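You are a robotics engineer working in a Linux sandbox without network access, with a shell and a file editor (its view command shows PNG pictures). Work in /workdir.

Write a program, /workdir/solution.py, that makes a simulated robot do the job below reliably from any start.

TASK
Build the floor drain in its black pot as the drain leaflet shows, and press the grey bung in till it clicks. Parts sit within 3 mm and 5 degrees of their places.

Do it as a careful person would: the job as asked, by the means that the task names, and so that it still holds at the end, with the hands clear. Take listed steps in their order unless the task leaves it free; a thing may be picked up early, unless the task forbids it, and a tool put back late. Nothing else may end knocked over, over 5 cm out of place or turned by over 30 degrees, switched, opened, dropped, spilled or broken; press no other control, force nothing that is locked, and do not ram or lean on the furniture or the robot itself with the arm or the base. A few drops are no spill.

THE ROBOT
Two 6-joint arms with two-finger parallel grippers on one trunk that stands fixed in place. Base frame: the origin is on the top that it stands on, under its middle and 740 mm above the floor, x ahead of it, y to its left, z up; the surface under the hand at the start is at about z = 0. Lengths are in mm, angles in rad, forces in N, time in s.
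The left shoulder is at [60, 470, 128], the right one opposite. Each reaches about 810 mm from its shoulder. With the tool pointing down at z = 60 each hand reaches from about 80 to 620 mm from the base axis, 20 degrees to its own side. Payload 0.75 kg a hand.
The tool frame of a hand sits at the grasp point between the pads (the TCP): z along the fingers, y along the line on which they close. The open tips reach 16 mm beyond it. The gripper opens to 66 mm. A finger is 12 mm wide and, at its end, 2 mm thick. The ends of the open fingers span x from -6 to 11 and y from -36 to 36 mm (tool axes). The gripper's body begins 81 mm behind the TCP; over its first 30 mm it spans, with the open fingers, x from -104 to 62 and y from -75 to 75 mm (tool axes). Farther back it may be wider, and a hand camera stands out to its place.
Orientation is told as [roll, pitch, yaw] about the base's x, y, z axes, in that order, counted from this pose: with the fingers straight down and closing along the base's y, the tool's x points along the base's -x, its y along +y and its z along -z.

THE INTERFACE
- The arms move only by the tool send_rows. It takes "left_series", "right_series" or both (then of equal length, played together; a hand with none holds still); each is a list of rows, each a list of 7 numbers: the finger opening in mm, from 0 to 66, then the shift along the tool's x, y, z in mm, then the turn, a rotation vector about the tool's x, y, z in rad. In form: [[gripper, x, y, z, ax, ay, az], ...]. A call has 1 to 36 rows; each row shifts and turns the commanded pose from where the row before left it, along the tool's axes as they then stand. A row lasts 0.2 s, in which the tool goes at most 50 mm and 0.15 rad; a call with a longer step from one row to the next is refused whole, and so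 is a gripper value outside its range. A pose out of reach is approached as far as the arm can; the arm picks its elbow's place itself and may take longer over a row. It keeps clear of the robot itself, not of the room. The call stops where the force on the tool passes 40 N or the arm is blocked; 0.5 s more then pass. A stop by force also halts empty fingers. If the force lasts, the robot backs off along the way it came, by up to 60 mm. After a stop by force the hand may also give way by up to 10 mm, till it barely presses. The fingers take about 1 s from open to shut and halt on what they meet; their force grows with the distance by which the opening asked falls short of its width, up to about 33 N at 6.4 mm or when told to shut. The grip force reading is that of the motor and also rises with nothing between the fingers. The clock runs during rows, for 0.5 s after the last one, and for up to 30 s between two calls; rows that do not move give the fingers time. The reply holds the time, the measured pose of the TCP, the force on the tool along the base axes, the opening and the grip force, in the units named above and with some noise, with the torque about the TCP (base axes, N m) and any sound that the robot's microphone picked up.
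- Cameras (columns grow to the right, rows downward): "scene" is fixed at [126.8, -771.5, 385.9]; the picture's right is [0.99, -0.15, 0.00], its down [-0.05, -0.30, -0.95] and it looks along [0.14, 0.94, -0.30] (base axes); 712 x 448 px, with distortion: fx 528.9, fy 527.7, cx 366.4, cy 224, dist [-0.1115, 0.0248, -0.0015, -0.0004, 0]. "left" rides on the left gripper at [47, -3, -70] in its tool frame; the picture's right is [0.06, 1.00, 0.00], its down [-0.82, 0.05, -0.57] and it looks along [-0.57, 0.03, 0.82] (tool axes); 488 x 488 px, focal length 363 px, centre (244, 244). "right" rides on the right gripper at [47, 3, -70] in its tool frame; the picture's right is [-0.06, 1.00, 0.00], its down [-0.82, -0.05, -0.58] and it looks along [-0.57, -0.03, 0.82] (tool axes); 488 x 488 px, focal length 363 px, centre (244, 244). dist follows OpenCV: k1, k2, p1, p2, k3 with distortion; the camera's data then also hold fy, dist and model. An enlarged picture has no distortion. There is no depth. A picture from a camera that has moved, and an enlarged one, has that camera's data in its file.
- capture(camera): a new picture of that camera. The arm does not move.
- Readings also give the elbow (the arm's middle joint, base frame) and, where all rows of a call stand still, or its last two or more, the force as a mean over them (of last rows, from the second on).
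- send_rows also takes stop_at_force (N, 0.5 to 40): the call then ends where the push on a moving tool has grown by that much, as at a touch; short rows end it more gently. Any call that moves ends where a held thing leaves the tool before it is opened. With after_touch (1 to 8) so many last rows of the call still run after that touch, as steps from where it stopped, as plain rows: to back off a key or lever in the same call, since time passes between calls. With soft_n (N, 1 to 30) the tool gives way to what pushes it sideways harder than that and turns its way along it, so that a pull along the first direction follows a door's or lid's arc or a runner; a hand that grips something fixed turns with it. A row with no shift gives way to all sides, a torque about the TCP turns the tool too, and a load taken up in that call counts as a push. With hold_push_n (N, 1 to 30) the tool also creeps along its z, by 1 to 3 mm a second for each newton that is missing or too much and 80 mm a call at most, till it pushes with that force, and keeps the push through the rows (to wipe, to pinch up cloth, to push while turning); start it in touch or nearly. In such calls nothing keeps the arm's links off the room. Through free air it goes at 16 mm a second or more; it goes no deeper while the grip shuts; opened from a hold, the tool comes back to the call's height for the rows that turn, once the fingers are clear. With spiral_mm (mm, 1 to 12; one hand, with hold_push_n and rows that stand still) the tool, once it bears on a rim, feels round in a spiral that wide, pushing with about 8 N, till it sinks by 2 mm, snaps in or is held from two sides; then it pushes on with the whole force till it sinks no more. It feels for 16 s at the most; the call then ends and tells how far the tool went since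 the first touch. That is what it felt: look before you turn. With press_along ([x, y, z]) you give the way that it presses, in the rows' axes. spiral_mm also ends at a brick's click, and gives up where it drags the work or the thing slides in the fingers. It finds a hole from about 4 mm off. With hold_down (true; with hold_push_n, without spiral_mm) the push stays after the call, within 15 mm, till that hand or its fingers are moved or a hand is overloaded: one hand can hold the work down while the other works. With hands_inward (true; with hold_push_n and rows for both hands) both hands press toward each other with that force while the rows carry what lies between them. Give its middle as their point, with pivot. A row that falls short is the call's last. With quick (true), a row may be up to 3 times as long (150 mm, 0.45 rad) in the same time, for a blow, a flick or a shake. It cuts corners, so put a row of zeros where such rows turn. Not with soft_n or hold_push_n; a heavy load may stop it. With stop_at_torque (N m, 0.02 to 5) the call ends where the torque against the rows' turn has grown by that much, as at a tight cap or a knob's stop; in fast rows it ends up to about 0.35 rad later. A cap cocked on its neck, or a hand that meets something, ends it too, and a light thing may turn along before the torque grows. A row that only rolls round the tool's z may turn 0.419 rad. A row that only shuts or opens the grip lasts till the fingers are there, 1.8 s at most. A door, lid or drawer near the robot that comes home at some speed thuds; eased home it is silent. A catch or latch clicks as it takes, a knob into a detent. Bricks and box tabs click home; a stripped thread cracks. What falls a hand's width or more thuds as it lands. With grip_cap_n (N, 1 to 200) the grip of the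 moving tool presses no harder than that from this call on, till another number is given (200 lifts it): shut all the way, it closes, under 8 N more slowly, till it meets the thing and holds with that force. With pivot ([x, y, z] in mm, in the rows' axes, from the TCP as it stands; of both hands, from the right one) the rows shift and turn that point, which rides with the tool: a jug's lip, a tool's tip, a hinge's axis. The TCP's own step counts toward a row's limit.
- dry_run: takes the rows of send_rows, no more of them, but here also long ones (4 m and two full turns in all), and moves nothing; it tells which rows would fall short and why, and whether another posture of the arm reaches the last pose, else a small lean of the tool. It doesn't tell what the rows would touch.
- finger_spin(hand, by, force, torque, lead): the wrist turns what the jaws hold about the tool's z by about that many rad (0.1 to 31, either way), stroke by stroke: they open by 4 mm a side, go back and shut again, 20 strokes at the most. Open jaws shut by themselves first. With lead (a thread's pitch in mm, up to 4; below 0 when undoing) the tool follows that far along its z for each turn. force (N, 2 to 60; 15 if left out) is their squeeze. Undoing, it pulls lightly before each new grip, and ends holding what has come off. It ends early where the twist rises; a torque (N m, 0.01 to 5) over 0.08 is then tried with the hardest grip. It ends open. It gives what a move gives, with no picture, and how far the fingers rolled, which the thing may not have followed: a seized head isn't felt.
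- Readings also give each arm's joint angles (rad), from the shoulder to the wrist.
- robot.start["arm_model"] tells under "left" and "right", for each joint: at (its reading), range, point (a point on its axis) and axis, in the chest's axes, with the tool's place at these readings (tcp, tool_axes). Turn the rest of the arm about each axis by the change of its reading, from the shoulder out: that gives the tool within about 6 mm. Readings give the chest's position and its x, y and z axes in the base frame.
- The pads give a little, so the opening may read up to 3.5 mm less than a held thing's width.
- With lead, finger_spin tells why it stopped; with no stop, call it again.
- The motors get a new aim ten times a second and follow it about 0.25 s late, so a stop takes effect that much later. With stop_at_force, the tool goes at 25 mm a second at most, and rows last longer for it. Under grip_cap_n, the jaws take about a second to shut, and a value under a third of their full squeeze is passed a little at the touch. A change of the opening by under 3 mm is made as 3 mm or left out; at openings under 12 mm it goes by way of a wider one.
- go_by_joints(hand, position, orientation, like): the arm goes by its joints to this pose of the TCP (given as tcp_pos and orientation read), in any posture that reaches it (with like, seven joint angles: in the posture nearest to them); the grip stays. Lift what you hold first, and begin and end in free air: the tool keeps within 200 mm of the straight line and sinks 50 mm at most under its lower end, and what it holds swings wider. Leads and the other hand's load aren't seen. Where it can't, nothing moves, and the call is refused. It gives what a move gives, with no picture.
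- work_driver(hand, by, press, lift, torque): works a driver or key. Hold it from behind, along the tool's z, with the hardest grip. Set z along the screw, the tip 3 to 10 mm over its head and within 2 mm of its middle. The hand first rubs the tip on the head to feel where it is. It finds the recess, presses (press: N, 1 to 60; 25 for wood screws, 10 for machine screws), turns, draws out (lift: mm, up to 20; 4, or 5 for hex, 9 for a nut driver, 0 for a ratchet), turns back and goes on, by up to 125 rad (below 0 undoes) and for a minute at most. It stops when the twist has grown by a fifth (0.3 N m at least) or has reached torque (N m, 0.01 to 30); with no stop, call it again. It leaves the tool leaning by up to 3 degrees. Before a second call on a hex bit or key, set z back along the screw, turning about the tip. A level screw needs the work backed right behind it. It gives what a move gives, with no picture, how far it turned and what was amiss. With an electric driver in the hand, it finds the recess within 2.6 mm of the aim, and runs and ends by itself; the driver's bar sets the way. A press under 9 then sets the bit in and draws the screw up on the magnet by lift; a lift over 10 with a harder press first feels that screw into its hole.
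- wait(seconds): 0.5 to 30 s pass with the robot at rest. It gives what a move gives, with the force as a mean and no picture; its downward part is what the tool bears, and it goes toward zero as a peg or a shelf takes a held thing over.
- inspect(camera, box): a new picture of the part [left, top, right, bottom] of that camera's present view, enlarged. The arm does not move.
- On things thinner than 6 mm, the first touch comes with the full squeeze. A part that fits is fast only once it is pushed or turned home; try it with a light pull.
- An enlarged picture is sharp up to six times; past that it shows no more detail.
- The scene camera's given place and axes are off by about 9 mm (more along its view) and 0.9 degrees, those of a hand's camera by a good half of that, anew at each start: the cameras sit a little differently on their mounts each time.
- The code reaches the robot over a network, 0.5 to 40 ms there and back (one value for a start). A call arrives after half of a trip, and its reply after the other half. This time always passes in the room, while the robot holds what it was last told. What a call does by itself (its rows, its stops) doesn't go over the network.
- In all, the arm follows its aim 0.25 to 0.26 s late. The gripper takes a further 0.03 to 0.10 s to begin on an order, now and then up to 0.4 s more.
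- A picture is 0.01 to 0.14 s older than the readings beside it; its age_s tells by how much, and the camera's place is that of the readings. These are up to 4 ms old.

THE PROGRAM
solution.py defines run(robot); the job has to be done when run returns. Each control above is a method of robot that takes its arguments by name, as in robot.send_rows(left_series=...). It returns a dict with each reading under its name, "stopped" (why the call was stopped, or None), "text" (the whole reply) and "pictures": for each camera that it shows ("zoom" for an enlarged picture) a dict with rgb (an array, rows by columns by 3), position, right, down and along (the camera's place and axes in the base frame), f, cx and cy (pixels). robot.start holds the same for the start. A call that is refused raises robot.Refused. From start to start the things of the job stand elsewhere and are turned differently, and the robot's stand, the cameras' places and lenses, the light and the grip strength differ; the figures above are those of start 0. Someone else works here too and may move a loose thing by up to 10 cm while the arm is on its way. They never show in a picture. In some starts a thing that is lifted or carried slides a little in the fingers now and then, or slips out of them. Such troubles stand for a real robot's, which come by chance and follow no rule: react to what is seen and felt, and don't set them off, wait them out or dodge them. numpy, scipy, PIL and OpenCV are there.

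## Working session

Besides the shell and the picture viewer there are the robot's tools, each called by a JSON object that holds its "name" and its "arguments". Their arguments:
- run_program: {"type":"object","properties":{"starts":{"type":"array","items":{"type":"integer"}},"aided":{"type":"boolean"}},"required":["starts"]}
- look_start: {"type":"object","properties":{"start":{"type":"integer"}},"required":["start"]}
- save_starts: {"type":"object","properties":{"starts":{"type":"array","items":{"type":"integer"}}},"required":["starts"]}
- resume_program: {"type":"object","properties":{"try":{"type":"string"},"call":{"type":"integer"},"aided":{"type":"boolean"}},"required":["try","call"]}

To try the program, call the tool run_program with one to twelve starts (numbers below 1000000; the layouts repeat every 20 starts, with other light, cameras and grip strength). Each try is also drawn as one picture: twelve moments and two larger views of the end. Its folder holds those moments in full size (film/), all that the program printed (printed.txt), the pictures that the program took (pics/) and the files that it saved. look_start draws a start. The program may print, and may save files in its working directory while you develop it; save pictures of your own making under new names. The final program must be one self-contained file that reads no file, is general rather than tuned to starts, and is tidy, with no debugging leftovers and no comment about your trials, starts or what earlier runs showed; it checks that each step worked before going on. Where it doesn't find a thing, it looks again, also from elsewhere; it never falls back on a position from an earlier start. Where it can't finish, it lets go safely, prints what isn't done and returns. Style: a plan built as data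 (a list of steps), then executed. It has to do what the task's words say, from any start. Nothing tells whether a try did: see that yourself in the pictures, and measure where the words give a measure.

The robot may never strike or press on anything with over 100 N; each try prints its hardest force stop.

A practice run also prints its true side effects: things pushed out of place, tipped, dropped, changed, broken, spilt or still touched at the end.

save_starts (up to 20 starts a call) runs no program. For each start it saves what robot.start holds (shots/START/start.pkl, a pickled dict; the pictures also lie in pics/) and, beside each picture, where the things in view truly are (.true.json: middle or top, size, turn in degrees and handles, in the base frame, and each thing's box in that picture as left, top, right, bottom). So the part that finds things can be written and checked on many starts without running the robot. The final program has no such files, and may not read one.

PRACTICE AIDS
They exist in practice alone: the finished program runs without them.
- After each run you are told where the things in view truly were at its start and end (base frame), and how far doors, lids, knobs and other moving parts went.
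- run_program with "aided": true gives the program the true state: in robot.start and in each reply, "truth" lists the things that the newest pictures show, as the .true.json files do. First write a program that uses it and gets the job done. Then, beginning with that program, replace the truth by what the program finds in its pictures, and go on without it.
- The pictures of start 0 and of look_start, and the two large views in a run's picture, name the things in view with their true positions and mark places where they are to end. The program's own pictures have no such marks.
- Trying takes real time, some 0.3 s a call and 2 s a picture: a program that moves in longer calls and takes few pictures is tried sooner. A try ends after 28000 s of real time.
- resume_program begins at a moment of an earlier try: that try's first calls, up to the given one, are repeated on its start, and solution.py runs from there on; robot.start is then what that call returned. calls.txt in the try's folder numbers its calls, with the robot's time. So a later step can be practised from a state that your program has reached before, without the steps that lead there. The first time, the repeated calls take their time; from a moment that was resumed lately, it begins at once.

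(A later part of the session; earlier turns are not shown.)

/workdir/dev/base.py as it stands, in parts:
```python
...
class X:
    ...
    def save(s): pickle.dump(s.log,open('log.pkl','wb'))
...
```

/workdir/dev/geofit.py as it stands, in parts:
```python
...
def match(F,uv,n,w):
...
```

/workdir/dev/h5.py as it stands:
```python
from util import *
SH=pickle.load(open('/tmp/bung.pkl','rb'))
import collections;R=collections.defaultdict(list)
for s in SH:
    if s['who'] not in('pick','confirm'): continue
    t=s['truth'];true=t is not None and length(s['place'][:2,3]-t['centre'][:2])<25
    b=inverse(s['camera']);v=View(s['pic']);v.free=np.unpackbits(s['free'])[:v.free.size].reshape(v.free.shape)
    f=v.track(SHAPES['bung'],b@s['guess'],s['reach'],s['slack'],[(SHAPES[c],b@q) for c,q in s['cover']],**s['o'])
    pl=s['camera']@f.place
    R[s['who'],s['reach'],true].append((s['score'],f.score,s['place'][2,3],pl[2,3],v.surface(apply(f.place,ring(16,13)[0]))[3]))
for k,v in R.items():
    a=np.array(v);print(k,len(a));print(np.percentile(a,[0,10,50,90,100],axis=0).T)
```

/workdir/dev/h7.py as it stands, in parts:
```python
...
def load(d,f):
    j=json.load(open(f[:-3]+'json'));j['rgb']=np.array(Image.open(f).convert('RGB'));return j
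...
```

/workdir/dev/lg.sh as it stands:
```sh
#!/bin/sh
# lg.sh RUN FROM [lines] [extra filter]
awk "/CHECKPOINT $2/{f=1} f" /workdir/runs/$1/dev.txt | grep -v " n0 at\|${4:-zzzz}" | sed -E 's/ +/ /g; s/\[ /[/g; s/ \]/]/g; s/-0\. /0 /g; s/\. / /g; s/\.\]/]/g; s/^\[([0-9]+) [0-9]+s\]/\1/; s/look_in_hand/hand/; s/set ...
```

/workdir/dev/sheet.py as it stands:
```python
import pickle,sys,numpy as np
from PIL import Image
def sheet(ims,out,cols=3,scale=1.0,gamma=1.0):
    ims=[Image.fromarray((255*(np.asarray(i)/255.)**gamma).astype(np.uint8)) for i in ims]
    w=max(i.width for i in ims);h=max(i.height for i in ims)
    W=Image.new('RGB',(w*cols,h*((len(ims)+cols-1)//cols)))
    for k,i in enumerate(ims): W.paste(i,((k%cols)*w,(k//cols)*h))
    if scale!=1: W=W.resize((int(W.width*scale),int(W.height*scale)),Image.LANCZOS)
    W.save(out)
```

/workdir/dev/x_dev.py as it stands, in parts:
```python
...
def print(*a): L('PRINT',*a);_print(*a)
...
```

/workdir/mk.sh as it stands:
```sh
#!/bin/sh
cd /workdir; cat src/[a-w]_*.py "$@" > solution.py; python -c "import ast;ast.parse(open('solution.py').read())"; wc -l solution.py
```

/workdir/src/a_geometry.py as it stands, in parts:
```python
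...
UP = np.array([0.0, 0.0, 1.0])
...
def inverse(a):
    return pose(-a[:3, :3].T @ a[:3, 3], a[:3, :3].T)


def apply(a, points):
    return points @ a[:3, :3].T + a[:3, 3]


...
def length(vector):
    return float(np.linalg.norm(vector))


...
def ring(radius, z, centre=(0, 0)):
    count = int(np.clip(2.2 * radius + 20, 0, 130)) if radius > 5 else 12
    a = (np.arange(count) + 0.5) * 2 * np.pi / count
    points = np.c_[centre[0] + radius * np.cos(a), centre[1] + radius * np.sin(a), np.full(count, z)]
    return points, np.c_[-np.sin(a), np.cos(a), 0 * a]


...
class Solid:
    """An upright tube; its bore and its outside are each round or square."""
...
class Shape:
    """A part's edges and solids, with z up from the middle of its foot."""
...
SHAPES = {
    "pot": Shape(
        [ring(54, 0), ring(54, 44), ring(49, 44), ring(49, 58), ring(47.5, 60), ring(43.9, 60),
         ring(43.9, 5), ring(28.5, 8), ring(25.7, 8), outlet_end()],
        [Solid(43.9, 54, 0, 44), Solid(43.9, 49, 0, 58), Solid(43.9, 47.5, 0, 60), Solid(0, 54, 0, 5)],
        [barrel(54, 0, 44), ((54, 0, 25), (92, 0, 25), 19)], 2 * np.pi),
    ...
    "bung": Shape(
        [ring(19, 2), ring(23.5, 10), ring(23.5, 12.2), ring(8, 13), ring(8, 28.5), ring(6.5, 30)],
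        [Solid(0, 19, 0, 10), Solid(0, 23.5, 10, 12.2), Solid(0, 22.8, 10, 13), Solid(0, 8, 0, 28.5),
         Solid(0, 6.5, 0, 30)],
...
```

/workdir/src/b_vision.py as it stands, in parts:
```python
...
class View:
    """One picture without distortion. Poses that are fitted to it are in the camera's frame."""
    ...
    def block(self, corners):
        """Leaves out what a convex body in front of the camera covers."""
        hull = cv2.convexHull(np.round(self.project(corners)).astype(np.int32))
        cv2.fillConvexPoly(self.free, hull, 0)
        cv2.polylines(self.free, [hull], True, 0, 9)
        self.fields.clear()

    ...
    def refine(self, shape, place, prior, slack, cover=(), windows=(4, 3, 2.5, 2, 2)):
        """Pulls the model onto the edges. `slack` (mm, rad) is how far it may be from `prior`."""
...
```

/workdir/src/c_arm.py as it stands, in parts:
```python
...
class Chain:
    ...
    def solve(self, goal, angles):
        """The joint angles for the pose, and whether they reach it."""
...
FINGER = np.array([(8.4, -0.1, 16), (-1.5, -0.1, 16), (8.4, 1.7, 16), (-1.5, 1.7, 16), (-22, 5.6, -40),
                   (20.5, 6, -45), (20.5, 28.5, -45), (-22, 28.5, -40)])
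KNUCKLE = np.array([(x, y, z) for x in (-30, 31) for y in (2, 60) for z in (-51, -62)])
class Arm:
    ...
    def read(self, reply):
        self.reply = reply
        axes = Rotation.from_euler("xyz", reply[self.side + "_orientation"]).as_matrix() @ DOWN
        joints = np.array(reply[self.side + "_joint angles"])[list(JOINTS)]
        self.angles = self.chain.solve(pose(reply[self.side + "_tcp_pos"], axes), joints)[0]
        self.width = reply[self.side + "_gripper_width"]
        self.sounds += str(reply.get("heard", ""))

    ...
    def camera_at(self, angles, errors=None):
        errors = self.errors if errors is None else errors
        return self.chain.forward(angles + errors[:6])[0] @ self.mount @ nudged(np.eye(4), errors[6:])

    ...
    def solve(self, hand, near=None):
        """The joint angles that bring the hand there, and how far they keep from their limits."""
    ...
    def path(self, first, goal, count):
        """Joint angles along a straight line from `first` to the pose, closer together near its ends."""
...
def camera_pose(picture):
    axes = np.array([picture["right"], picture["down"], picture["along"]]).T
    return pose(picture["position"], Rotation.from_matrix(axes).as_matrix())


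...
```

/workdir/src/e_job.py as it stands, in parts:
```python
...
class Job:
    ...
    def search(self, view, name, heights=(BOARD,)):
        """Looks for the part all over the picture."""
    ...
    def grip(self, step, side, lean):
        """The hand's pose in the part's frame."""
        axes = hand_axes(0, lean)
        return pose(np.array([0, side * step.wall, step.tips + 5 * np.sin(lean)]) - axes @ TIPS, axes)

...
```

```bash
cd /workdir && sh dev/lg.sh 020_start17 bung 60 | tail -26
```

```text
313 see hand bung 0.71 n133 at [273 -195 56.4] tilt 0.5 yaw 0.2 moved [-0.1 -0.1 0.9 0 0.4 0] T[272, -198, 69] f54.0 y83.0 t0
317 see hand bung 0.61 n133 at [262.5 51.8 116.1] tilt 0.1 yaw -28.4 moved [0 0.1 -0.1 0.2 0.1 -0] T[262, 50, 129] f114.0 y144.0 t0
317 see look_again grate 0.82 n414 at [261.5 51.5 88.8] tilt 0.2 yaw 1.3 moved [0.3 -0.2 0.5 -0.1 -0.1 -0.1] T[261, 49, 96] f88.0 y-89.0 t0
319 settle 1 [0.1 -0.4 -0.8 -0.2 -0.1 -0.1]
320 sink 8.8 w 14.4 moved [-0.2 0.3 -6 -0.4 0.1 -0.2] F [0.1, 2.4, 7.4]
321 see hand bung 0.60 n133 at [261.6 51.4 102.6] tilt 0.3 yaw -28.7 moved [0 0 0 0 0 -0] T[262, 50, 116] f101.0 y144.0 t0
321 entered True entry 10.0 [-0.4 0.5 7.8 -0.3 0.2 -0.1]
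322 push 14 w 14.4 moved [-0.2 -0.2 -0.7 0 0 -0] F [2.4, 6.6, 12.0]
323 push 19 w 14.4 moved [-0.1 -0.2 -0.1 -0.1 0.1 0] F [-2.7, -6.4, 5.8]
324 push 24 w 14.4 moved [0.2 0.1 -2.3 0.1 -0.1 -0] F [3.8, 12.0, 19.7]
325 text heard: snap {'heard': 'snap'}
325 push 29 w 14.4 moved [0 -0.1 -3.5 -0.4 0.1 -0] F [3.5, 11.0, 22.9]
326 push 29 w 14.4 moved [0 0 0 0.1 0 0.1] F [-2.4, -5.3, 14.9]
327 push 8 w 14.4 moved [0 -0.2 -0.2 0.1 0 -0] F [5.8, 14.5, 11.7]
328 see hand bung 0.58 n133 at [261.5 50.8 95.8] tilt 0.3 yaw -28.6 moved [0 0.1 0 0.2 -0.1 -0] T[262, 49, 109] f94.0 y144.0 t0
329 rub (array([-1.2, 1.9]), np.float64(1.6)) w 14.4 moved [-0.4 0.3 0 -0.1 0.4 -0.1] F [4.3, 10.3, 10.8]
330 see hand bung 0.59 n133 at [261 50.9 95.8] tilt 0.4 yaw -28.7 moved [0.1 0 0.1 0 -0.3 0] T[261, 49, 109] f94.0 y144.0 t0
331 rub (array([-0.7, 1.7]), np.float64(1.6)) w 14.4 moved [-0.8 1.4 0 0.6 0.1 0.1] F [4.0, 8.6, 12.6]
332 see hand bung 0.60 n133 at [260.5 52.4 95.8] tilt 0.4 yaw -28.7 moved [0 -0.2 0 -0.5 0 0] T[261, 51, 109] f94.0 y144.0 t0
333 fing (28,) w 27.4 moved [-1.6 0 -1.6 -0.1 0 -0] F [-0.4, 0.0, 5.1]
334 move right [257.9 56.2 160.8] [-0.8 -2.5 3.2 0.4 -0.1 -0.1] F [-0.6, -1.4, 1.0]
335 fing (66.0,) w 65.4 moved [-0.3 0.2 -0.4 0 0.1 0] F [-0.1, -1.5, 1.0]
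338 see look_at_seat bung 0.68 n213 at [261 52.1 97.7] tilt 0.4 yaw -28.6 moved [-0.5 0.6 2.9 -0.2 0.4 -0] T[262, 51, 109] f94.0 y144.0 t0
338 HOME bung True [-0.5 0.6 2.9] tilt 0.4 yaw -30.0
339 PRINT The drain is built and its bung has clicked in.
339 real 681 s
```

```bash
cd /workdir/dev && cat > h8.py <<'E'
from util import *
import collections
old=SHAPES['bung'];R=collections.defaultdict(list)
def model(r,z1=12,z0=10): return Shape([ring(19,2),ring(r,z0),ring(r,z1),ring(8,13),ring(8,28.5),ring(6.5,30)],[Solid(0,19,0,10),Solid(0,r,z0,z1),Solid(0,r-1,10,13),Solid(0,8,0,28.5),Solid(0,6.5,0,30)],old.barrels)
M={'23.5':model(23.5,12.2),'23.8':model(23.8),'24':model(24),'24 z11.5':model(24,11.5),'24.2':model(24.2)}
for d in sorted(glob.glob('/workdir/runs/01[679]*')):
    if not os.path.exists(d+'/ck_cup.pkl'): continue
    pot=pickle.load(open(d+'/ck_cup.pkl','rb'))['places']['pot'][:3,3]
    S=[s for s in pickle.load(open(d+'/shots.pkl','rb')) if s['who']!='lead' and s['truth']]
    P=[s for s in S if s['name']=='pot']
    if not P: continue
    ax=np.r_[np.array(P[-1]['truth']['centre'][:2])-(19,0),10]
    for s in S:
        if s['name']!='bung' or s['score']<0.35: continue
        tr=np.r_[s['truth']['centre'][:2],s['truth']['foot_top_z'][0]+15]-ax
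        if length(tr[:2])>5: continue
        b=inverse(s['camera']);v=View(s['pic']);v.free=np.unpackbits(s['free'])[:v.free.size].reshape(v.free.shape)
        for k,sh in M.items():
            f=v.refine(sh,b@s['place'],b@s['guess'],s['slack'],[(SHAPES[c],b@q) for c,q in s['cover']]);pl=s['camera']@f.place
            R[s['who'],tr[2]>112,k].append([*(apply(pl,UP*15)-pot-tr),f.score])
for k,v in sorted(R.items()):
    a=np.array(v);print(k,len(a),a.mean(0),a.std(0))
E
python h8.py
```

```text
('look_at_seat', np.False_, '23.5') 20 [-0.72 -1.38  2.44  0.69] [0.56 0.55 0.62 0.04]
('look_at_seat', np.False_, '23.8') 20 [-0.34 -0.62  0.78  0.73] [0.57 0.51 0.62 0.05]
('look_at_seat', np.False_, '24') 20 [-0.08 -0.1  -0.44  0.73] [0.58 0.51 0.64 0.05]
('look_at_seat', np.False_, '24 z11.5') 20 [-0.17 -0.27  0.16  0.75] [0.58 0.51 0.59 0.05]
('look_at_seat', np.False_, '24.2') 20 [ 0.14  0.38 -1.56  0.74] [0.6  0.53 0.63 0.05]
('look_in_hand', np.False_, '23.5') 31 [-0.42 -0.92  2.42  0.58] [0.69 0.49 0.58 0.08]
('look_in_hand', np.False_, '23.8') 31 [-0.27 -0.46  1.5   0.62] [0.57 0.49 0.57 0.11]
('look_in_hand', np.False_, '24') 31 [-0.19 -0.18  0.91  0.62] [0.54 0.5  0.66 0.12]
('look_in_hand', np.False_, '24 z11.5') 31 [-0.2  -0.22  1.2   0.62] [0.53 0.5  0.58 0.1 ]
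('look_in_hand', np.False_, '24.2') 31 [-0.19 -0.02  0.55  0.57] [0.53 0.55 0.76 0.12]
('look_in_hand', np.True_, '23.5') 22 [-0.41 -0.88  2.14  0.58] [0.76 0.52 0.51 0.08]
('look_in_hand', np.True_, '23.8') 22 [-0.27 -0.43  1.27  0.63] [0.67 0.48 0.5  0.09]
('look_in_hand', np.True_, '24') 22 [-0.18 -0.13  0.64  0.64] [0.63 0.48 0.48 0.09]
('look_in_hand', np.True_, '24 z11.5') 22 [-0.19 -0.19  0.96  0.64] [0.63 0.47 0.5  0.09]
('look_in_hand', np.True_, '24.2') 22 [-0.15 -0.02  0.35  0.58] [0.61 0.53 0.65 0.1 ]
```

```bash
cd /workdir && sed -i 's/ring(23.5, 10), ring(23.5, 12.2), ring(8, 13)/ring(24, 10), ring(24, 11.7), ring(8, 13)/; s/Solid(0, 23.5, 10, 12.2)/Solid(0, 24, 10, 11.7)/' src/a_geometry.py && grep -n -A4 '"bung": Shape' src/a_geometry.py && (cd dev; python h5.py | head -18) && sed -i "s/^RESUME=.*/RESUME=None/" dev/x_dev.py && ./mk.sh dev/x_dev.py
```

```text
234:    "bung": Shape(
235-        [ring(19, 2), ring(24, 10), ring(24, 11.7), ring(8, 13), ring(8, 28.5), ring(6.5, 30)],
236-        [Solid(0, 19, 0, 10), Solid(0, 24, 10, 11.7), Solid(0, 22.8, 10, 13), Solid(0, 8, 0, 28.5),
237-         Solid(0, 6.5, 0, 30)],
238-        [barrel(8, 13, 28.5)]),
('confirm', 14, True) 23
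[[ 0.57  0.63  0.68  0.72  0.75]
 [ 0.72  0.73  0.76  0.81  0.85]
 [-2.65 -1.42  4.22  9.59 11.79]
 [-5.52 -4.06  2.47  7.56 10.87]
 [ 0.01  0.02  0.03  0.05  0.07]]
('pick', 16, True) 22
[[ 0.57  0.6   0.65  0.75  0.79]
 [ 0.66  0.69  0.75  0.79  0.83]
 [ 2.47  7.61  9.3   9.82 10.66]
 [ 1.58  5.17  6.66  7.57  8.7 ]
 [ 0.02  0.02  0.03  0.04  0.05]]
('pick', 5, True) 21
[[ 0.37  0.51  0.66  0.71  0.78]
 [ 0.41  0.58  0.7   0.74  0.81]
 [ 1.57  9.65 11.13 12.29 12.88]
 [ 0.98  8.59  9.99 11.24 11.43]
 [ 0.02  0.03  0.04  0.06  0.07]]
1390 solution.py
```

{"name": "run_program", "arguments": {"starts": [20,21,22,23,24,25,26,29], "aided": true}}

```text
start 20: the program ran to its end; ended at 562 s after 363 calls; force stops 0; side effects: none; picture: runs/021_start20/film.png
truly, at the start (base frame, mm): trap cup middle [303.0, 187.0, 33.0], turned -16.0 degrees; rubber collar middle [194.0, 256.0, 18.0], turned 12.0 degrees; square frame middle [420.0, 200.0, 28.0], turned -90.0 degrees; dip tube middle [255.0, -135.0, 40.0], turned -90.0 degrees; hair basket middle [245.0, -260.0, 19.0], turned -90.0 degrees; steel grate middle [415.0, -145.0, 26.0], turned -90.0 degrees; hose bung middle [317.0, -263.0, 25.0], turned 27.0 degrees; drain pot middle [329.0, 0.0, 40.0], turned -90.0 degrees; drain board middle [340.0, 0.0, 13.0], turned -90.0 degrees; drain leaflet middle [610.0, 0.0, 133.0], turned -90.0 degrees; microfibre cloth middle [409.0, -483.0, 20.0], its own corners [[382.0, -383.0, 3.0], [389.0, -523.0, 2.0], [377.0, -576.0, 27.0], [500.0, -371.0, 2.0]], 31% lying open
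truly, at the end (base frame, mm): trap cup middle [309.0, 1.0, 38.0], turned -17.0 degrees; square frame middle [310.0, 1.0, 74.0], turned -90.0 degrees; dip tube middle [309.0, 0.0, 57.0], turned -70.0 degrees; steel grate middle [310.0, 1.0, 96.0], turned 0.0 degrees; hose bung middle [310.0, 1.0, 109.0], turned 55.0 degrees; microfibre cloth middle [409.0, -483.0, 20.0], its own corners [[382.0, -383.0, 3.0], [389.0, -523.0, 2.0], [377.0, -576.0, 27.0], [500.0, -371.0, 2.0]], 31% lying open; drain pot middle [329.0, 0.0, 40.0], turned -90.0 degrees
The bung: it is no longer where it was seen.
The drain is built and its bung has clicked in.

start 21: the program ran to its end; ended at 555 s after 372 calls; force stops 0; side effects: none; picture: runs/021_start21/film.png
truly, at the start (base frame, mm): trap cup middle [203.0, 155.0, 33.0], turned 146.0 degrees; rubber collar middle [212.0, 272.0, 18.0], turned -100.0 degrees; square frame middle [420.0, 200.0, 28.0], turned -90.0 degrees; dip tube middle [255.0, -135.0, 40.0], turned -90.0 degrees; hair basket middle [245.0, -260.0, 19.0], turned -90.0 degrees; steel grate middle [388.0, -159.0, 26.0], turned -99.0 degrees; hose bung middle [197.0, 11.0, 25.0], turned -61.0 degrees; drain pot middle [329.0, 0.0, 40.0], turned -90.0 degrees; drain board middle [340.0, 0.0, 13.0], turned -90.0 degrees; drain leaflet middle [617.0, -3.0, 133.0], turned -90.0 degrees; microfibre cloth middle [409.0, -483.0, 20.0], its own corners [[382.0, -383.0, 3.0], [389.0, -523.0, 2.0], [377.0, -576.0, 27.0], [500.0, -371.0, 2.0]], 31% lying open
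truly, at the end (base frame, mm): trap cup middle [310.0, 1.0, 38.0], turned 140.0 degrees; square frame middle [309.0, 2.0, 74.0], turned -179.0 degrees; dip tube middle [309.0, 1.0, 57.0], turned -79.0 degrees; steel grate middle [309.0, 1.0, 96.0], turned -89.0 degrees; hose bung middle [309.0, 1.0, 109.0], turned 10.0 degrees; microfibre cloth middle [409.0, -483.0, 20.0], its own corners [[382.0, -383.0, 3.0], [389.0, -523.0, 2.0], [377.0, -576.0, 27.0], [500.0, -371.0, 2.0]], 31% lying open; drain pot middle [329.0, 0.0, 40.0], turned -90.0 degrees
The cup: it is no longer where it was seen.
The drain is built and its bung has clicked in.

start 22: the program ran to its end; ended at 621 s after 389 calls; force stops 0; side effects: none; picture: runs/021_start22/film.png
truly, at the start (base frame, mm): trap cup middle [203.0, 30.0, 33.0], turned 120.0 degrees; rubber collar middle [198.0, 167.0, 18.0], turned -34.0 degrees; square frame middle [384.0, 140.0, 28.0], turned -61.0 degrees; dip tube middle [255.0, -185.0, 40.0], turned -90.0 degrees; hair basket middle [245.0, -310.0, 19.0], turned -90.0 degrees; steel grate middle [415.0, -195.0, 26.0], turned -90.0 degrees; hose bung middle [483.0, -327.0, 25.0], turned -145.0 degrees; drain pot middle [329.0, -50.0, 40.0], turned -90.0 degrees; drain board middle [340.0, -50.0, 13.0], turned -90.0 degrees; drain leaflet middle [619.0, 18.0, 133.0], turned -90.0 degrees; microfibre cloth middle [409.0, -533.0, 20.0], its own corners [[382.0, -433.0, 3.0], [389.0, -573.0, 2.0], [377.0, -626.0, 27.0], [501.0, -421.0, 2.0]], 31% lying open
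truly, at the end (base frame, mm): trap cup middle [310.0, -50.0, 38.0], turned 99.0 degrees; square frame middle [309.0, -50.0, 74.0], turned 0.0 degrees; dip tube middle [309.0, -50.0, 57.0], turned -80.0 degrees; hair basket middle [310.0, -50.0, 76.0], turned -60.0 degrees; steel grate middle [309.0, -50.0, 96.0], turned 0.0 degrees; hose bung middle [309.0, -50.0, 109.0], turned -95.0 degrees; microfibre cloth middle [409.0, -533.0, 20.0], its own corners [[382.0, -433.0, 3.0], [389.0, -573.0, 2.0], [377.0, -626.0, 27.0], [501.0, -421.0, 2.0]], 31% lying open; drain pot middle [329.0, -50.0, 40.0], turned -90.0 degrees; drain board middle [340.0, -50.0, 13.0], turned -90.0 degrees
The grate: stopped in row 9 (right hand): the held thing left the tool; the commanded pose is now the measured one.
The drain is built and its bung has clicked in.

start 23: the program ran to its end; ended at 527 s after 357 calls; force stops 0; side effects: none; picture: runs/021_start23/film.png
truly, at the start (base frame, mm): trap cup middle [99.0, 118.0, 33.0], turned 16.0 degrees; rubber collar middle [90.0, 258.0, 18.0], turned -70.0 degrees; square frame middle [320.0, 200.0, 28.0], turned -90.0 degrees; dip tube middle [155.0, -135.0, 40.0], turned -90.0 degrees; steel grate middle [280.0, -161.0, 26.0], turned -3.0 degrees; hose bung middle [304.0, -280.0, 25.0], turned 104.0 degrees; drain pot middle [229.0, 0.0, 40.0], turned -90.0 degrees; drain board middle [240.0, 0.0, 13.0], turned -90.0 degrees; drain leaflet middle [510.0, 0.0, 133.0], turned -90.0 degrees; microfibre cloth middle [309.0, -483.0, 20.0], its own corners [[282.0, -383.0, 3.0], [289.0, -523.0, 2.0], [277.0, -576.0, 27.0], [400.0, -371.0, 2.0]], 31% lying open
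truly, at the end (base frame, mm): trap cup middle [210.0, 1.0, 38.0], turned 36.0 degrees; square frame middle [210.0, 1.0, 74.0], turned -90.0 degrees; dip tube middle [210.0, 0.0, 57.0], turned -90.0 degrees; hair basket middle [210.0, 1.0, 76.0], turned -70.0 degrees; steel grate middle [210.0, 0.0, 96.0], turned 0.0 degrees; hose bung middle [210.0, 0.0, 109.0], turned 134.0 degrees; microfibre cloth middle [309.0, -483.0, 20.0], its own corners [[282.0, -383.0, 3.0], [289.0, -523.0, 2.0], [277.0, -576.0, 27.0], [400.0, -371.0, 2.0]], 31% lying open; drain pot middle [229.0, 0.0, 40.0], turned -90.0 degrees
The drain is built and its bung has clicked in.

start 24: the program ran to its end; ended at 561 s after 369 calls; force stops 0; side effects: none; picture: runs/021_start24/film.png
truly, at the start (base frame, mm): trap cup middle [193.0, 151.0, 33.0], turned 26.0 degrees; rubber collar middle [222.0, 314.0, 18.0], turned -95.0 degrees; square frame middle [420.0, 250.0, 28.0], turned -90.0 degrees; dip tube middle [255.0, -85.0, 40.0], turned -90.0 degrees; hair basket middle [245.0, -210.0, 19.0], turned -90.0 degrees; steel grate middle [415.0, -95.0, 26.0], turned -90.0 degrees; hose bung middle [334.0, -235.0, 25.0], turned 87.0 degrees; drain pot middle [329.0, 50.0, 40.0], turned -90.0 degrees; drain board middle [340.0, 50.0, 13.0], turned -90.0 degrees; drain leaflet middle [618.0, -13.0, 133.0], turned -91.0 degrees; microfibre cloth middle [409.0, -433.0, 20.0], its own corners [[382.0, -333.0, 3.0], [389.0, -473.0, 2.0], [377.0, -526.0, 27.0], [500.0, -321.0, 2.0]], 31% lying open
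truly, at the end (base frame, mm): trap cup middle [309.0, 50.0, 38.0], turned 25.0 degrees; square frame middle [309.0, 51.0, 74.0], turned -179.0 degrees; dip tube middle [310.0, 51.0, 57.0], turned -78.0 degrees; hair basket middle [310.0, 51.0, 76.0], turned -80.0 degrees; steel grate middle [309.0, 51.0, 96.0], turned -89.0 degrees; hose bung middle [309.0, 51.0, 109.0], turned 110.0 degrees; microfibre cloth middle [409.0, -433.0, 20.0], its own corners [[382.0, -333.0, 3.0], [389.0, -473.0, 2.0], [377.0, -526.0, 27.0], [500.0, -321.0, 2.0]], 31% lying open; drain pot middle [329.0, 50.0, 40.0], turned -90.0 degrees; drain board middle [340.0, 50.0, 13.0], turned -90.0 degrees
The tube: stopped in row 6 (right hand): the held thing left the tool; the commanded pose is now the measured one.
The drain is built and its bung has clicked in.

start 25: the program ran to its end; ended at 566 s after 363 calls; force stops 0; side effects: none; picture: runs/021_start25/film.png
truly, at the start (base frame, mm): trap cup middle [137.0, 118.0, 33.0], turned -177.0 degrees; rubber collar middle [159.0, 257.0, 18.0], turned -158.0 degrees; square frame middle [370.0, 250.0, 28.0], turned -90.0 degrees; dip tube middle [205.0, -85.0, 40.0], turned -90.0 degrees; hair basket middle [195.0, -210.0, 19.0], turned -90.0 degrees; steel grate middle [365.0, -95.0, 26.0], turned -90.0 degrees; hose bung middle [368.0, -227.0, 25.0], turned 46.0 degrees; drain pot middle [279.0, 50.0, 40.0], turned -90.0 degrees; drain board middle [290.0, 50.0, 13.0], turned -90.0 degrees; microfibre cloth middle [359.0, -433.0, 20.0], its own corners [[332.0, -333.0, 3.0], [339.0, -473.0, 2.0], [327.0, -526.0, 27.0], [450.0, -321.0, 2.0]], 31% lying open; drain leaflet middle [565.0, 44.0,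 133.0], turned -89.0 degrees
truly, at the end (base frame, mm): trap cup middle [260.0, 50.0, 38.0], turned -157.0 degrees; square frame middle [261.0, 50.0, 74.0], turned -90.0 degrees; dip tube middle [261.0, 49.0, 57.0], turned -91.0 degrees; steel grate middle [262.0, 50.0, 96.0], turned -90.0 degrees; hose bung middle [262.0, 50.0, 109.0], turned 107.0 degrees; microfibre cloth middle [359.0, -433.0, 20.0], its own corners [[332.0, -333.0, 3.0], [339.0, -473.0, 2.0], [327.0, -526.0, 27.0], [450.0, -321.0, 2.0]], 31% lying open; drain pot middle [279.0, 50.0, 40.0], turned -90.0 degrees; drain board middle [290.0, 50.0, 13.0], turned -90.0 degrees
The frame: it is no longer where it was seen.
The drain is built and its bung has clicked in.

start 26: the program ran to its end; ended at 541 s after 360 calls; force stops 0; side effects: none; picture: runs/021_start26/film.png
truly, at the start (base frame, mm): trap cup middle [223.0, 229.0, 33.0], turned -124.0 degrees; rubber collar middle [232.0, 355.0, 18.0], turned 9.0 degrees; square frame middle [370.0, 250.0, 28.0], turned -90.0 degrees; dip tube middle [205.0, -85.0, 40.0], turned -90.0 degrees; hair basket middle [195.0, -210.0, 19.0], turned -90.0 degrees; steel grate middle [365.0, -95.0, 26.0], turned -90.0 degrees; hose bung middle [309.0, -238.0, 25.0], turned 175.0 degrees; drain pot middle [279.0, 50.0, 40.0], turned -90.0 degrees; drain board middle [290.0, 50.0, 13.0], turned -90.0 degrees; drain leaflet middle [560.0, 50.0, 133.0], turned -90.0 degrees; microfibre cloth middle [359.0, -433.0, 20.0], its own corners [[332.0, -333.0, 3.0], [339.0, -473.0, 2.0], [327.0, -526.0, 27.0], [450.0, -321.0, 2.0]], 31% lying open
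truly, at the end (base frame, mm): trap cup middle [260.0, 51.0, 38.0], turned -125.0 degrees; square frame middle [260.0, 51.0, 74.0], turned -180.0 degrees; dip tube middle [260.0, 51.0, 57.0], turned -79.0 degrees; hair basket middle [261.0, 51.0, 76.0], turned -79.0 degrees; steel grate middle [260.0, 51.0, 96.0], turned -90.0 degrees; hose bung middle [260.0, 51.0, 109.0], turned 157.0 degrees; microfibre cloth middle [359.0, -433.0, 20.0], its own corners [[332.0, -333.0, 3.0], [339.0, -473.0, 2.0], [327.0, -526.0, 27.0], [450.0, -321.0, 2.0]], 31% lying open; drain pot middle [279.0, 50.0, 40.0], turned -90.0 degrees; drain board middle [290.0, 50.0, 13.0], turned -90.0 degrees
The drain is built and its bung has clicked in.

start 29: the program ran to its end; ended at 1139 s after 507 calls; force stops 0; side effects: none; picture: runs/021_start29/film.png
truly, at the start (base frame, mm): trap cup middle [201.0, 207.0, 33.0], turned -64.0 degrees; rubber collar middle [169.0, 321.0, 18.0], turned 73.0 degrees; square frame middle [320.0, 200.0, 28.0], turned -90.0 degrees; dip tube middle [155.0, -135.0, 40.0], turned -90.0 degrees; hair basket middle [145.0, -260.0, 19.0], turned -90.0 degrees; steel grate middle [315.0, -145.0, 26.0], turned -90.0 degrees; hose bung middle [364.0, -289.0, 25.0], turned 40.0 degrees; drain leaflet middle [510.0, 0.0, 133.0], turned -90.0 degrees; drain pot middle [229.0, 0.0, 40.0], turned -90.0 degrees; drain board middle [240.0, 0.0, 13.0], turned -90.0 degrees; microfibre cloth middle [309.0, -483.0, 20.0], its own corners [[282.0, -383.0, 3.0], [289.0, -523.0, 2.0], [277.0, -576.0, 27.0], [400.0, -371.0, 2.0]], 31% lying open
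truly, at the end (base frame, mm): trap cup middle [210.0, 1.0, 38.0], turned -87.0 degrees; rubber collar middle [210.0, 0.0, 62.0], turned 50.0 degrees; square frame middle [236.0, 45.0, 67.0], turned -66.0 degrees; dip tube middle [155.0, -135.0, 40.0], turned -90.0 degrees; hair basket middle [145.0, -260.0, 19.0], turned -90.0 degrees; steel grate middle [315.0, -145.0, 26.0], turned -90.0 degrees; hose bung middle [364.0, -289.0, 25.0], turned 40.0 degrees; microfibre cloth middle [309.0, -483.0, 20.0], its own corners [[282.0, -383.0, 3.0], [289.0, -523.0, 2.0], [277.0, -576.0, 27.0], [400.0, -371.0, 2.0]], 31% lying open; drain pot middle [229.0, 0.0, 40.0], turned -90.0 degrees; drain board middle [240.0, 0.0, 13.0], turned -90.0 degrees
The frame: it is no longer where it was seen.
The frame: stopped in row 11 (left hand): the held thing left the tool; the commanded pose is now the measured one.
The frame: it is nowhere to be seen.
The frame: it is nowhere to be seen.
The frame: it is nowhere to be seen.
The frame: it is nowhere to be seen.
The frame: it is nowhere to be seen.
Giving up: the frame could not be fitted.
Not fitted: frame, tube, basket, grate, bung
```

```bash
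cd /workdir && sh dev/lg.sh 021_start29 frame 48; python -c "
from PIL import Image
im=Image.open('runs/021_start29/film.png');w,h=im.size;im.crop((0,600,w,h)).convert('RGB').save('v/a.jpg',quality=88)"
```

```text
159 CHECKPOINT frame real 388
161 STEP frame left lean 0.00
164 see pick frame 0.77 n646 at [318.8 198.9 10.7] tilt 0.3 yaw 0.4 moved [0 0.8 -0.2 0.1 0.1 0.1] T[320, 200, 28] f10.0 y-90.0 t0
167 see pick frame 0.21 n235 at [323.8 203.3 7.6] tilt 1.5 yaw 1.1 moved [5 4.4 -3.1 0.9 0.9 0.7] T[327, 101, 28] f10.0 y-89.0 t0
167 PRINT The frame: it is no longer where it was seen.
171 cand frame 0.75 n591 [325.7 99.8 11.1] True [117 1.1 0.4 2.1] T[327, 101, 28] f10.0 y-89.0 t0
174 see confirm frame 0.72 n631 at [325.5 99.2 11] tilt 0.3 yaw 1.7 moved [-0.2 -0.6 0 0 -0.5 0.3] T[327, 101, 28] f10.0 y-89.0 t0
176 STEP frame left lean 0.00
179 see pick frame 0.76 n645 at [325.5 100.1 11.2] tilt 0.2 yaw 1.7 moved [0 0.9 0.1 -0.1 0 0.1] T[327, 101, 28] f10.0 y-89.0 t0
182 see pick frame 0.76 n259 at [326 100.4 10.2] tilt 0.1 yaw 1.7 moved [0.4 0.3 -1 -0.3 0.1 -0] T[327, 101, 28] f10.0 y-89.0 t0
183 fing (14.9,) w 15.0 moved [0.2 0.5 -0.9 0.2 -0.1 0] F [-0.1, 0.5, 0.9]
186 settle 3 [0.6 -0.4 -0.3 0 0 0]
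187 move left [265.6 95.4 48.2] [0.1 1.1 -0.5 -0.1 0 -0.1] F [0.3, 0.1, 2.7]
187 settle 0 [-0.1 -1 0.5 0.1 0 0.1]
188 fing (0, 200) w 2.6 moved [-0.1 -0.2 -0.3 0 0 0] F [-0.4, 1.1, 7.1]
190 see hand frame 0.70 n127 at [325.5 100.5 51.7] tilt 1.0 yaw 1.7 moved [0 -1.7 -0.8 -0.4 0.7 0.1] T[327, 102, 70] f50.0 y-89.0 t1
192 text stopped in row 11 (left hand): the held thing left the tool; the commanded pose is now the measured one 
192 PRINT The frame: stopped in row 11 (left hand): the held thing left the tool; the commanded pose is now the measured one.
194 fing (14.9,) w 15.0 moved [-0.1 0.1 -0.1 0 0 0] F [0.8, -2.1, -0.1]
195 move left [163.9 10.6 136.9] [0.1 -0.1 -2 0.3 0 -0] F [-0.7, -0.1, -4.2]
196 fing (66.0,) w 66.0 moved [-1.5 -1 4.7 -0.6 0.1 -0.1] F [0.5, 0.7, -2.1]
200 cand frame 0.50 n131 [522.2 -76.8 1.6] False [inf inf inf inf] T[236, 45, 67] f-1.0 y-66.0 t38
200 cand frame 0.55 n49 [446.4 12.3 13] False [inf inf inf inf] T[236, 45, 67] f-1.0 y-66.0 t38
203 cand frame 0.78 n134 [531.3 95.7 12.6] False [inf inf inf inf] T[236, 45, 67] f-1.0 y-66.0 t38
203 cand frame 0.83 n192 [465.2 99.1 15] False [85 2.3 0.6 5.8] T[236, 45, 67] f-1.0 y-66.0 t38
206 cand frame 0.67 n179 [450.4 82.8 29.4] False [101.7 2.3 0.7 1.3] T[236, 45, 67] f-1.0 y-66.0 t38
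209 see look_at_seat frame 0.14 n475 at [224.1 7.8 42.6] tilt 14.9 yaw 1.4 moved [15.2 8.6 -20.2 -6.6 -13.4 -0] T[236, 45, 67] f-1.0 y-66.0 t38
212 cand frame 0.56 n210 [476.3 9.9 8.4] False [79 2.2 0.6 8.7] T[236, 45, 67] f-1.0 y-66.0 t38
212 cand frame 0.84 n163 [518.4 -15.5 6.6] False [155 1.9 0.5 9.9] T[236, 45, 67] f-1.0 y-66.0 t38
215 cand frame 0.57 n103 [459.2 97 1] False [inf inf inf inf] T[236, 45, 67] f-1.0 y-66.0 t38
215 cand frame 0.51 n181 [462.6 59.2 11.6] False [121.3 2.1 0.6 5.6] T[236, 45, 67] f-1.0 y-66.0 t38
215 cand frame 0.57 n60 [442 131 21.8] False [inf inf inf inf] T[236, 45, 67] f-1.0 y-66.0 t38
218 cand frame 0.58 n100 [425.1 -201 9.4] False [95.7 1.6 0.5 9.3] T[236, 45, 67] f-1.0 y-66.0 t38
218 cand frame 0.54 n231 [451.9 -176.1 0.7] False [69.8 1.9 0.4 18.3] T[236, 45, 67] f-1.0 y-66.0 t38
224 cand frame 0.56 n146 [427.3 -156.4 13.4] False [101 2.2 0.7 7.1] T[236, 45, 67] f-1.0 y-66.0 t38
224 cand frame 0.63 n95 [441.6 -110.7 14.5] False [inf inf inf inf] T[236, 45, 67] f-1.0 y-66.0 t38
230 cand frame 0.52 n224 [400.7 156.1 23] False [116.3 2.5 0.5 14.9] T[236, 45, 67] f-1.0 y-66.0 t38
230 cand frame 0.53 n63 [494.3 16.3 12.3] False [inf inf inf inf] T[236, 45, 67] f-1.0 y-66.0 t38
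237 cand frame 0.72 n222 [457.9 -90.4 3.5] False [110.3 1.7 0.7 7.2] T[236, 45, 67] f-1.0 y-66.0 t38
240 cand frame 0.64 n79 [456.2 -178.9 11.1] False [inf inf inf inf] T[236, 45, 67] f-1.0 y-66.0 t38
240 cand frame 0.53 n97 [431.9 -196.1 9.6] False [inf inf inf inf] T[236, 45, 67] f-1.0 y-66.0 t38
252 cand frame 0.50 n267 [466.1 -260 12.2] False [110.3 1.4 0.8 3.2] T[236, 45, 67] f-1.0 y-66.0 t38
255 cand frame 0.55 n281 [440.3 -112.6 2.1] False [97.7 1.2 0.7 10.4] T[236, 45, 67] f-1.0 y-66.0 t38
255 cand frame 0.56 n75 [534.8 45.2 10.1] False [14 4.2 1.8 12.7] T[236, 45, 67] f-1.0 y-66.0 t38
258 PRINT The frame: it is nowhere to be seen.
260 move right [194.1 -66 235.4] [-9.4 4 -0.5 -0.3 -0.3 0.2] F [-2.4, -7.5, -3.8]
263 move right [243.6 -69.7 235.4] [-7.2 6.3 -0.4 0.5 -0.4 0.4] F [0.9, 1.2, 3.4]
264 cand frame 0.64 n102 [461.7 -25.6 12.5] False [106 1.6 0.5 2.7] T[236, 45, 67] f-1.0 y-66.0 t38
```

View /workdir/v/a.jpg

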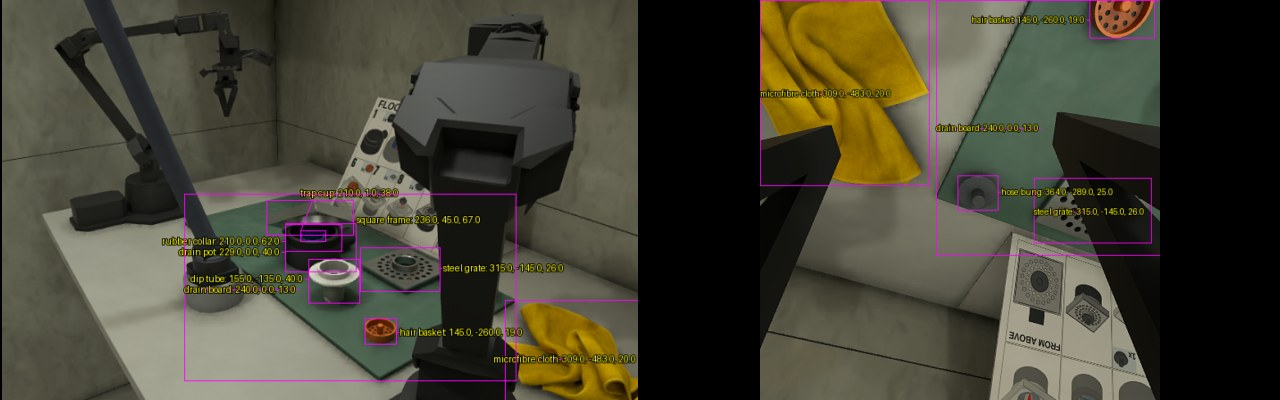

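```bash
cd /workdir && python - <<'E'
import glob,re
n=0
for d in sorted(glob.glob('runs/0[12]*_start*/dev.txt')):
    L=open(d).read().split('\n');grip=None
    if any('CHECKPOINT cup' in l for l in L): n+=1
    for i,l in enumerate(L):
        m=re.match(r'\[(\d+) (\d+)s\]',l)
        if 'set_fingers (0' in l: grip=(int(m[1]),int(m[2]))
        if 'PRINT' in l and ('left the tool' in l or 'not in the fingers' in l):
            nxt=[x for x in L[i:i+40] if ' T[' in x][:1]
            print(d[5:-8],'calls since grip',int(m[1])-grip[0],'s',int(m[2])-grip[1],l[l.index('PRINT')+10:][:42],re.search(r'T\[.*',nxt[0])[0] if nxt else '')
print(n)
E
sed -n 186,193p runs/021_start29/calls.txt
```

```text
014_start6 calls since grip 0 s 0 ar: it is not in the fingers T[260, 50, 62] f54.0 y-32.0 t0
014_start6 calls since grip 0 s 0 ar: it is not in the fingers T[260, 50, 62] f54.0 y-32.0 t0
014_start6 calls since grip 0 s 0 ar: it is not in the fingers 
015_start0 calls since grip 1 s 3 : stopped in row 10 (right hand): the held T[255, -135, 40] f10.0 y-86.0 t0
015_start0 calls since grip 1 s 2 e: stopped in row 8 (right hand): the held T[413, -147, 26] f18.0 y-90.0 t0
015_start8 calls since grip 1 s 3 e: stopped in row 9 (right hand): the held T[315, -144, 26] f18.0 y-90.0 t0
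016_start11 calls since grip 3 s 5 frame: stopped in row 7 (left hand): the h T[373, 202, 28] f10.0 y-91.0 t0
016_start12 calls since grip 0 s 0 basket: it is not in the fingers. T[248, -230, 19] f10.0 y-91.0 t0
016_start6 calls since grip 0 s 0 basket: it is not in the fingers. T[260, -195, 19] f10.0 y-92.0 t0
019_start19 calls since grip 3 s 5 grate: stopped in row 8 (right hand): the  T[370, -188, 24] f10.0 y92.0 t6
019_start43 calls since grip 1 s 3 frame: stopped in row 10 (left hand): the  T[305, 201, 28] f10.0 y-90.0 t0
021_start22 calls since grip 3 s 5 grate: stopped in row 9 (right hand): the  T[414, -195, 26] f18.0 y-90.0 t0
021_start24 calls since grip 1 s 2 tube: stopped in row 6 (right hand): the h T[255, -85, 40] f10.0 y-88.0 t0
021_start29 calls since grip 4 s 8 frame: stopped in row 11 (left hand): the  T[236, 45, 67] f-1.0 y-66.0 t38
43
186 294.2 s send_rows
187 296.5 s send_rows
188 298.1 s send_rows
189 300.6 s send_rows
190 300.7 s capture
191 303.0 s send_rows
192 306.2 s send_rows
193 307.6 s send_rows
```

```bash
cd /workdir/dev && cat > f1.py <<'E'
from util import *
from PIL import Image
class R: pass
def load(f):
    j=json.load(open(f[:-3]+'json'));j['rgb']=np.array(Image.open(f).convert('RGB'));return j
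def job_of(d,part):
    st=pickle.load(open(d+'/ck_%s.pkl'%part,'rb'));r=R();r.start=st['start'];job=Job(r)
    for a,dd in zip(job.arms,st['arms']): a.__dict__.update(dd)
    job.places=st['places'];job.built=st['built'];job.places.pop(part,None);return job
def view_of(job,f):
    arm=job.arms['right' in f];p=load(f);v=View(p)
    v.angles=arm.chain.solve(camera_pose(p)@inverse(arm.mount),arm.solve(camera_pose(p)@arm.fingers)[0])[0];v.camera=arm.camera_at(v.angles)
    for solid in (FINGER, KNUCKLE):
        for side in (-1, 1): v.block(apply(arm.fingers, (solid + (0, 33, 0)) * (1, side, 1)))
    return v
if __name__=='__main__':
    d='/workdir/runs/021_start29';job=job_of(d,'frame');print(job.arms[0].chain.limits.T)
    fs=[f for f in sorted(glob.glob(d+'/pics/*.png')) if 193<int(os.path.basename(f)[:3])<225];print([f[-13:] for f in fs])
    sheet([load(f)['rgb'] for f in fs[:6]],'/workdir/v/a.jpg',cols=3)
E
python f1.py
```

```text
[[-3.05 -1.82  0.03 -3.05 -1.83 -3.05]
 [ 3.05  1.22  3.11  3.05  2.2   3.05]]
['/194_left.png', '/197_left.png', '/202_left.png', '/205_left.png', '/210_left.png', '/213_left.png', '/222_left.png']
```

View /workdir/v/a.jpg

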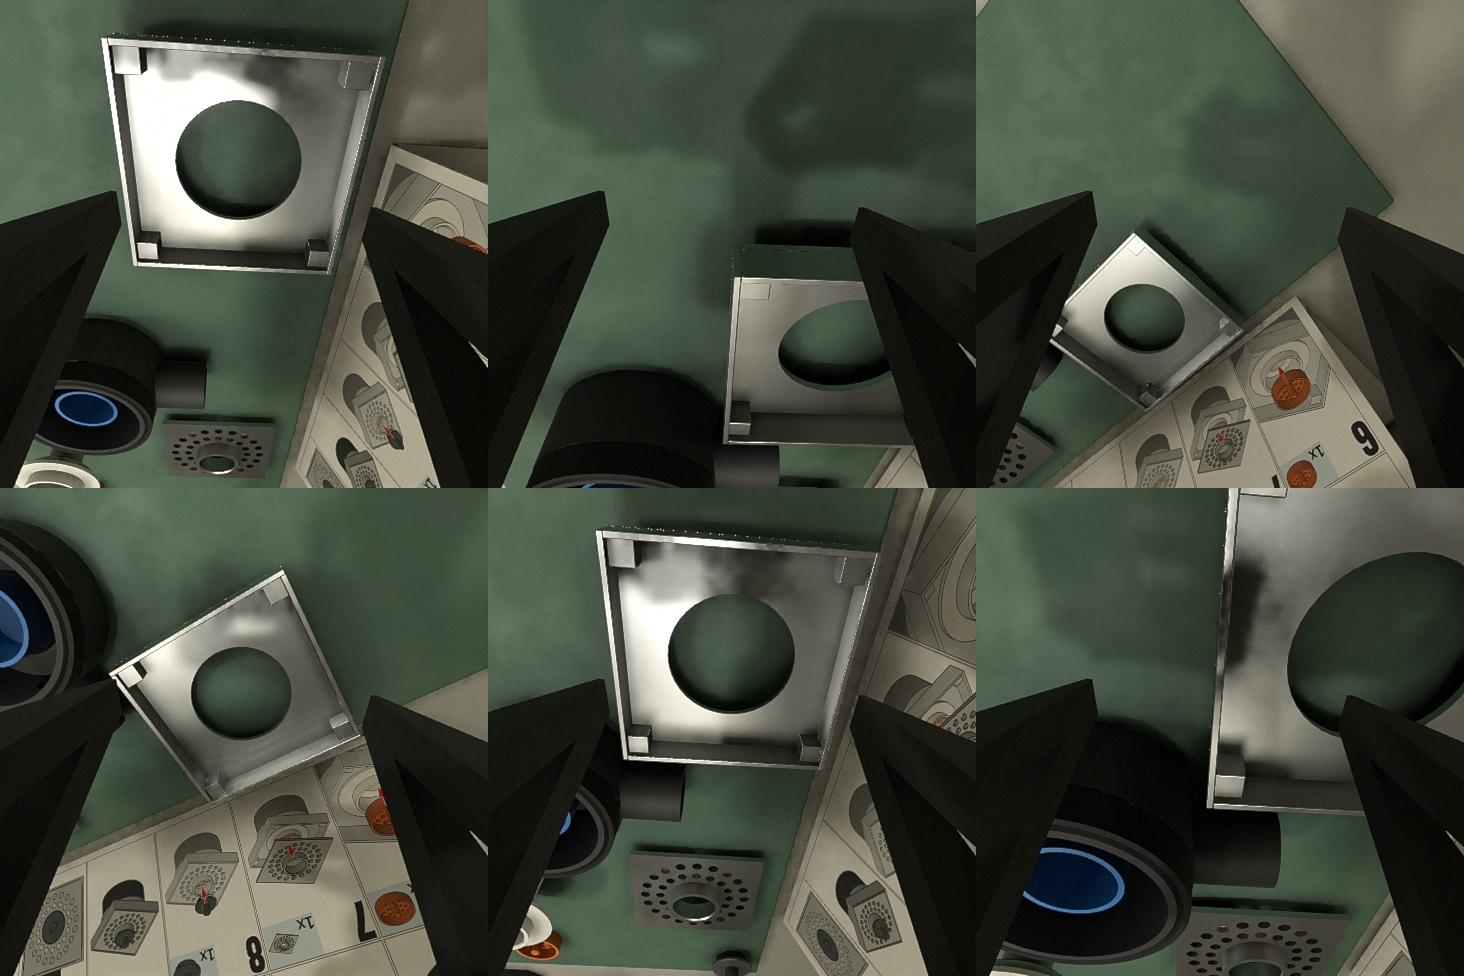

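```bash
cd /workdir/dev && sed -i 's/if 193<int(os.path.basename(f)\[:3\])<225/if 225<int(os.path.basename(f)[:3])<262/' f1.py && python f1.py
```

```text
[[-3.05 -1.82  0.03 -3.05 -1.83 -3.05]
 [ 3.05  1.22  3.11  3.05  2.2   3.05]]
['/233_left.png', '/237_left.png', '/240_left.png', '/244_left.png', '/247_left.png', '/250_left.png', '/254_left.png', '/257_left.png', '/260_left.png']
```

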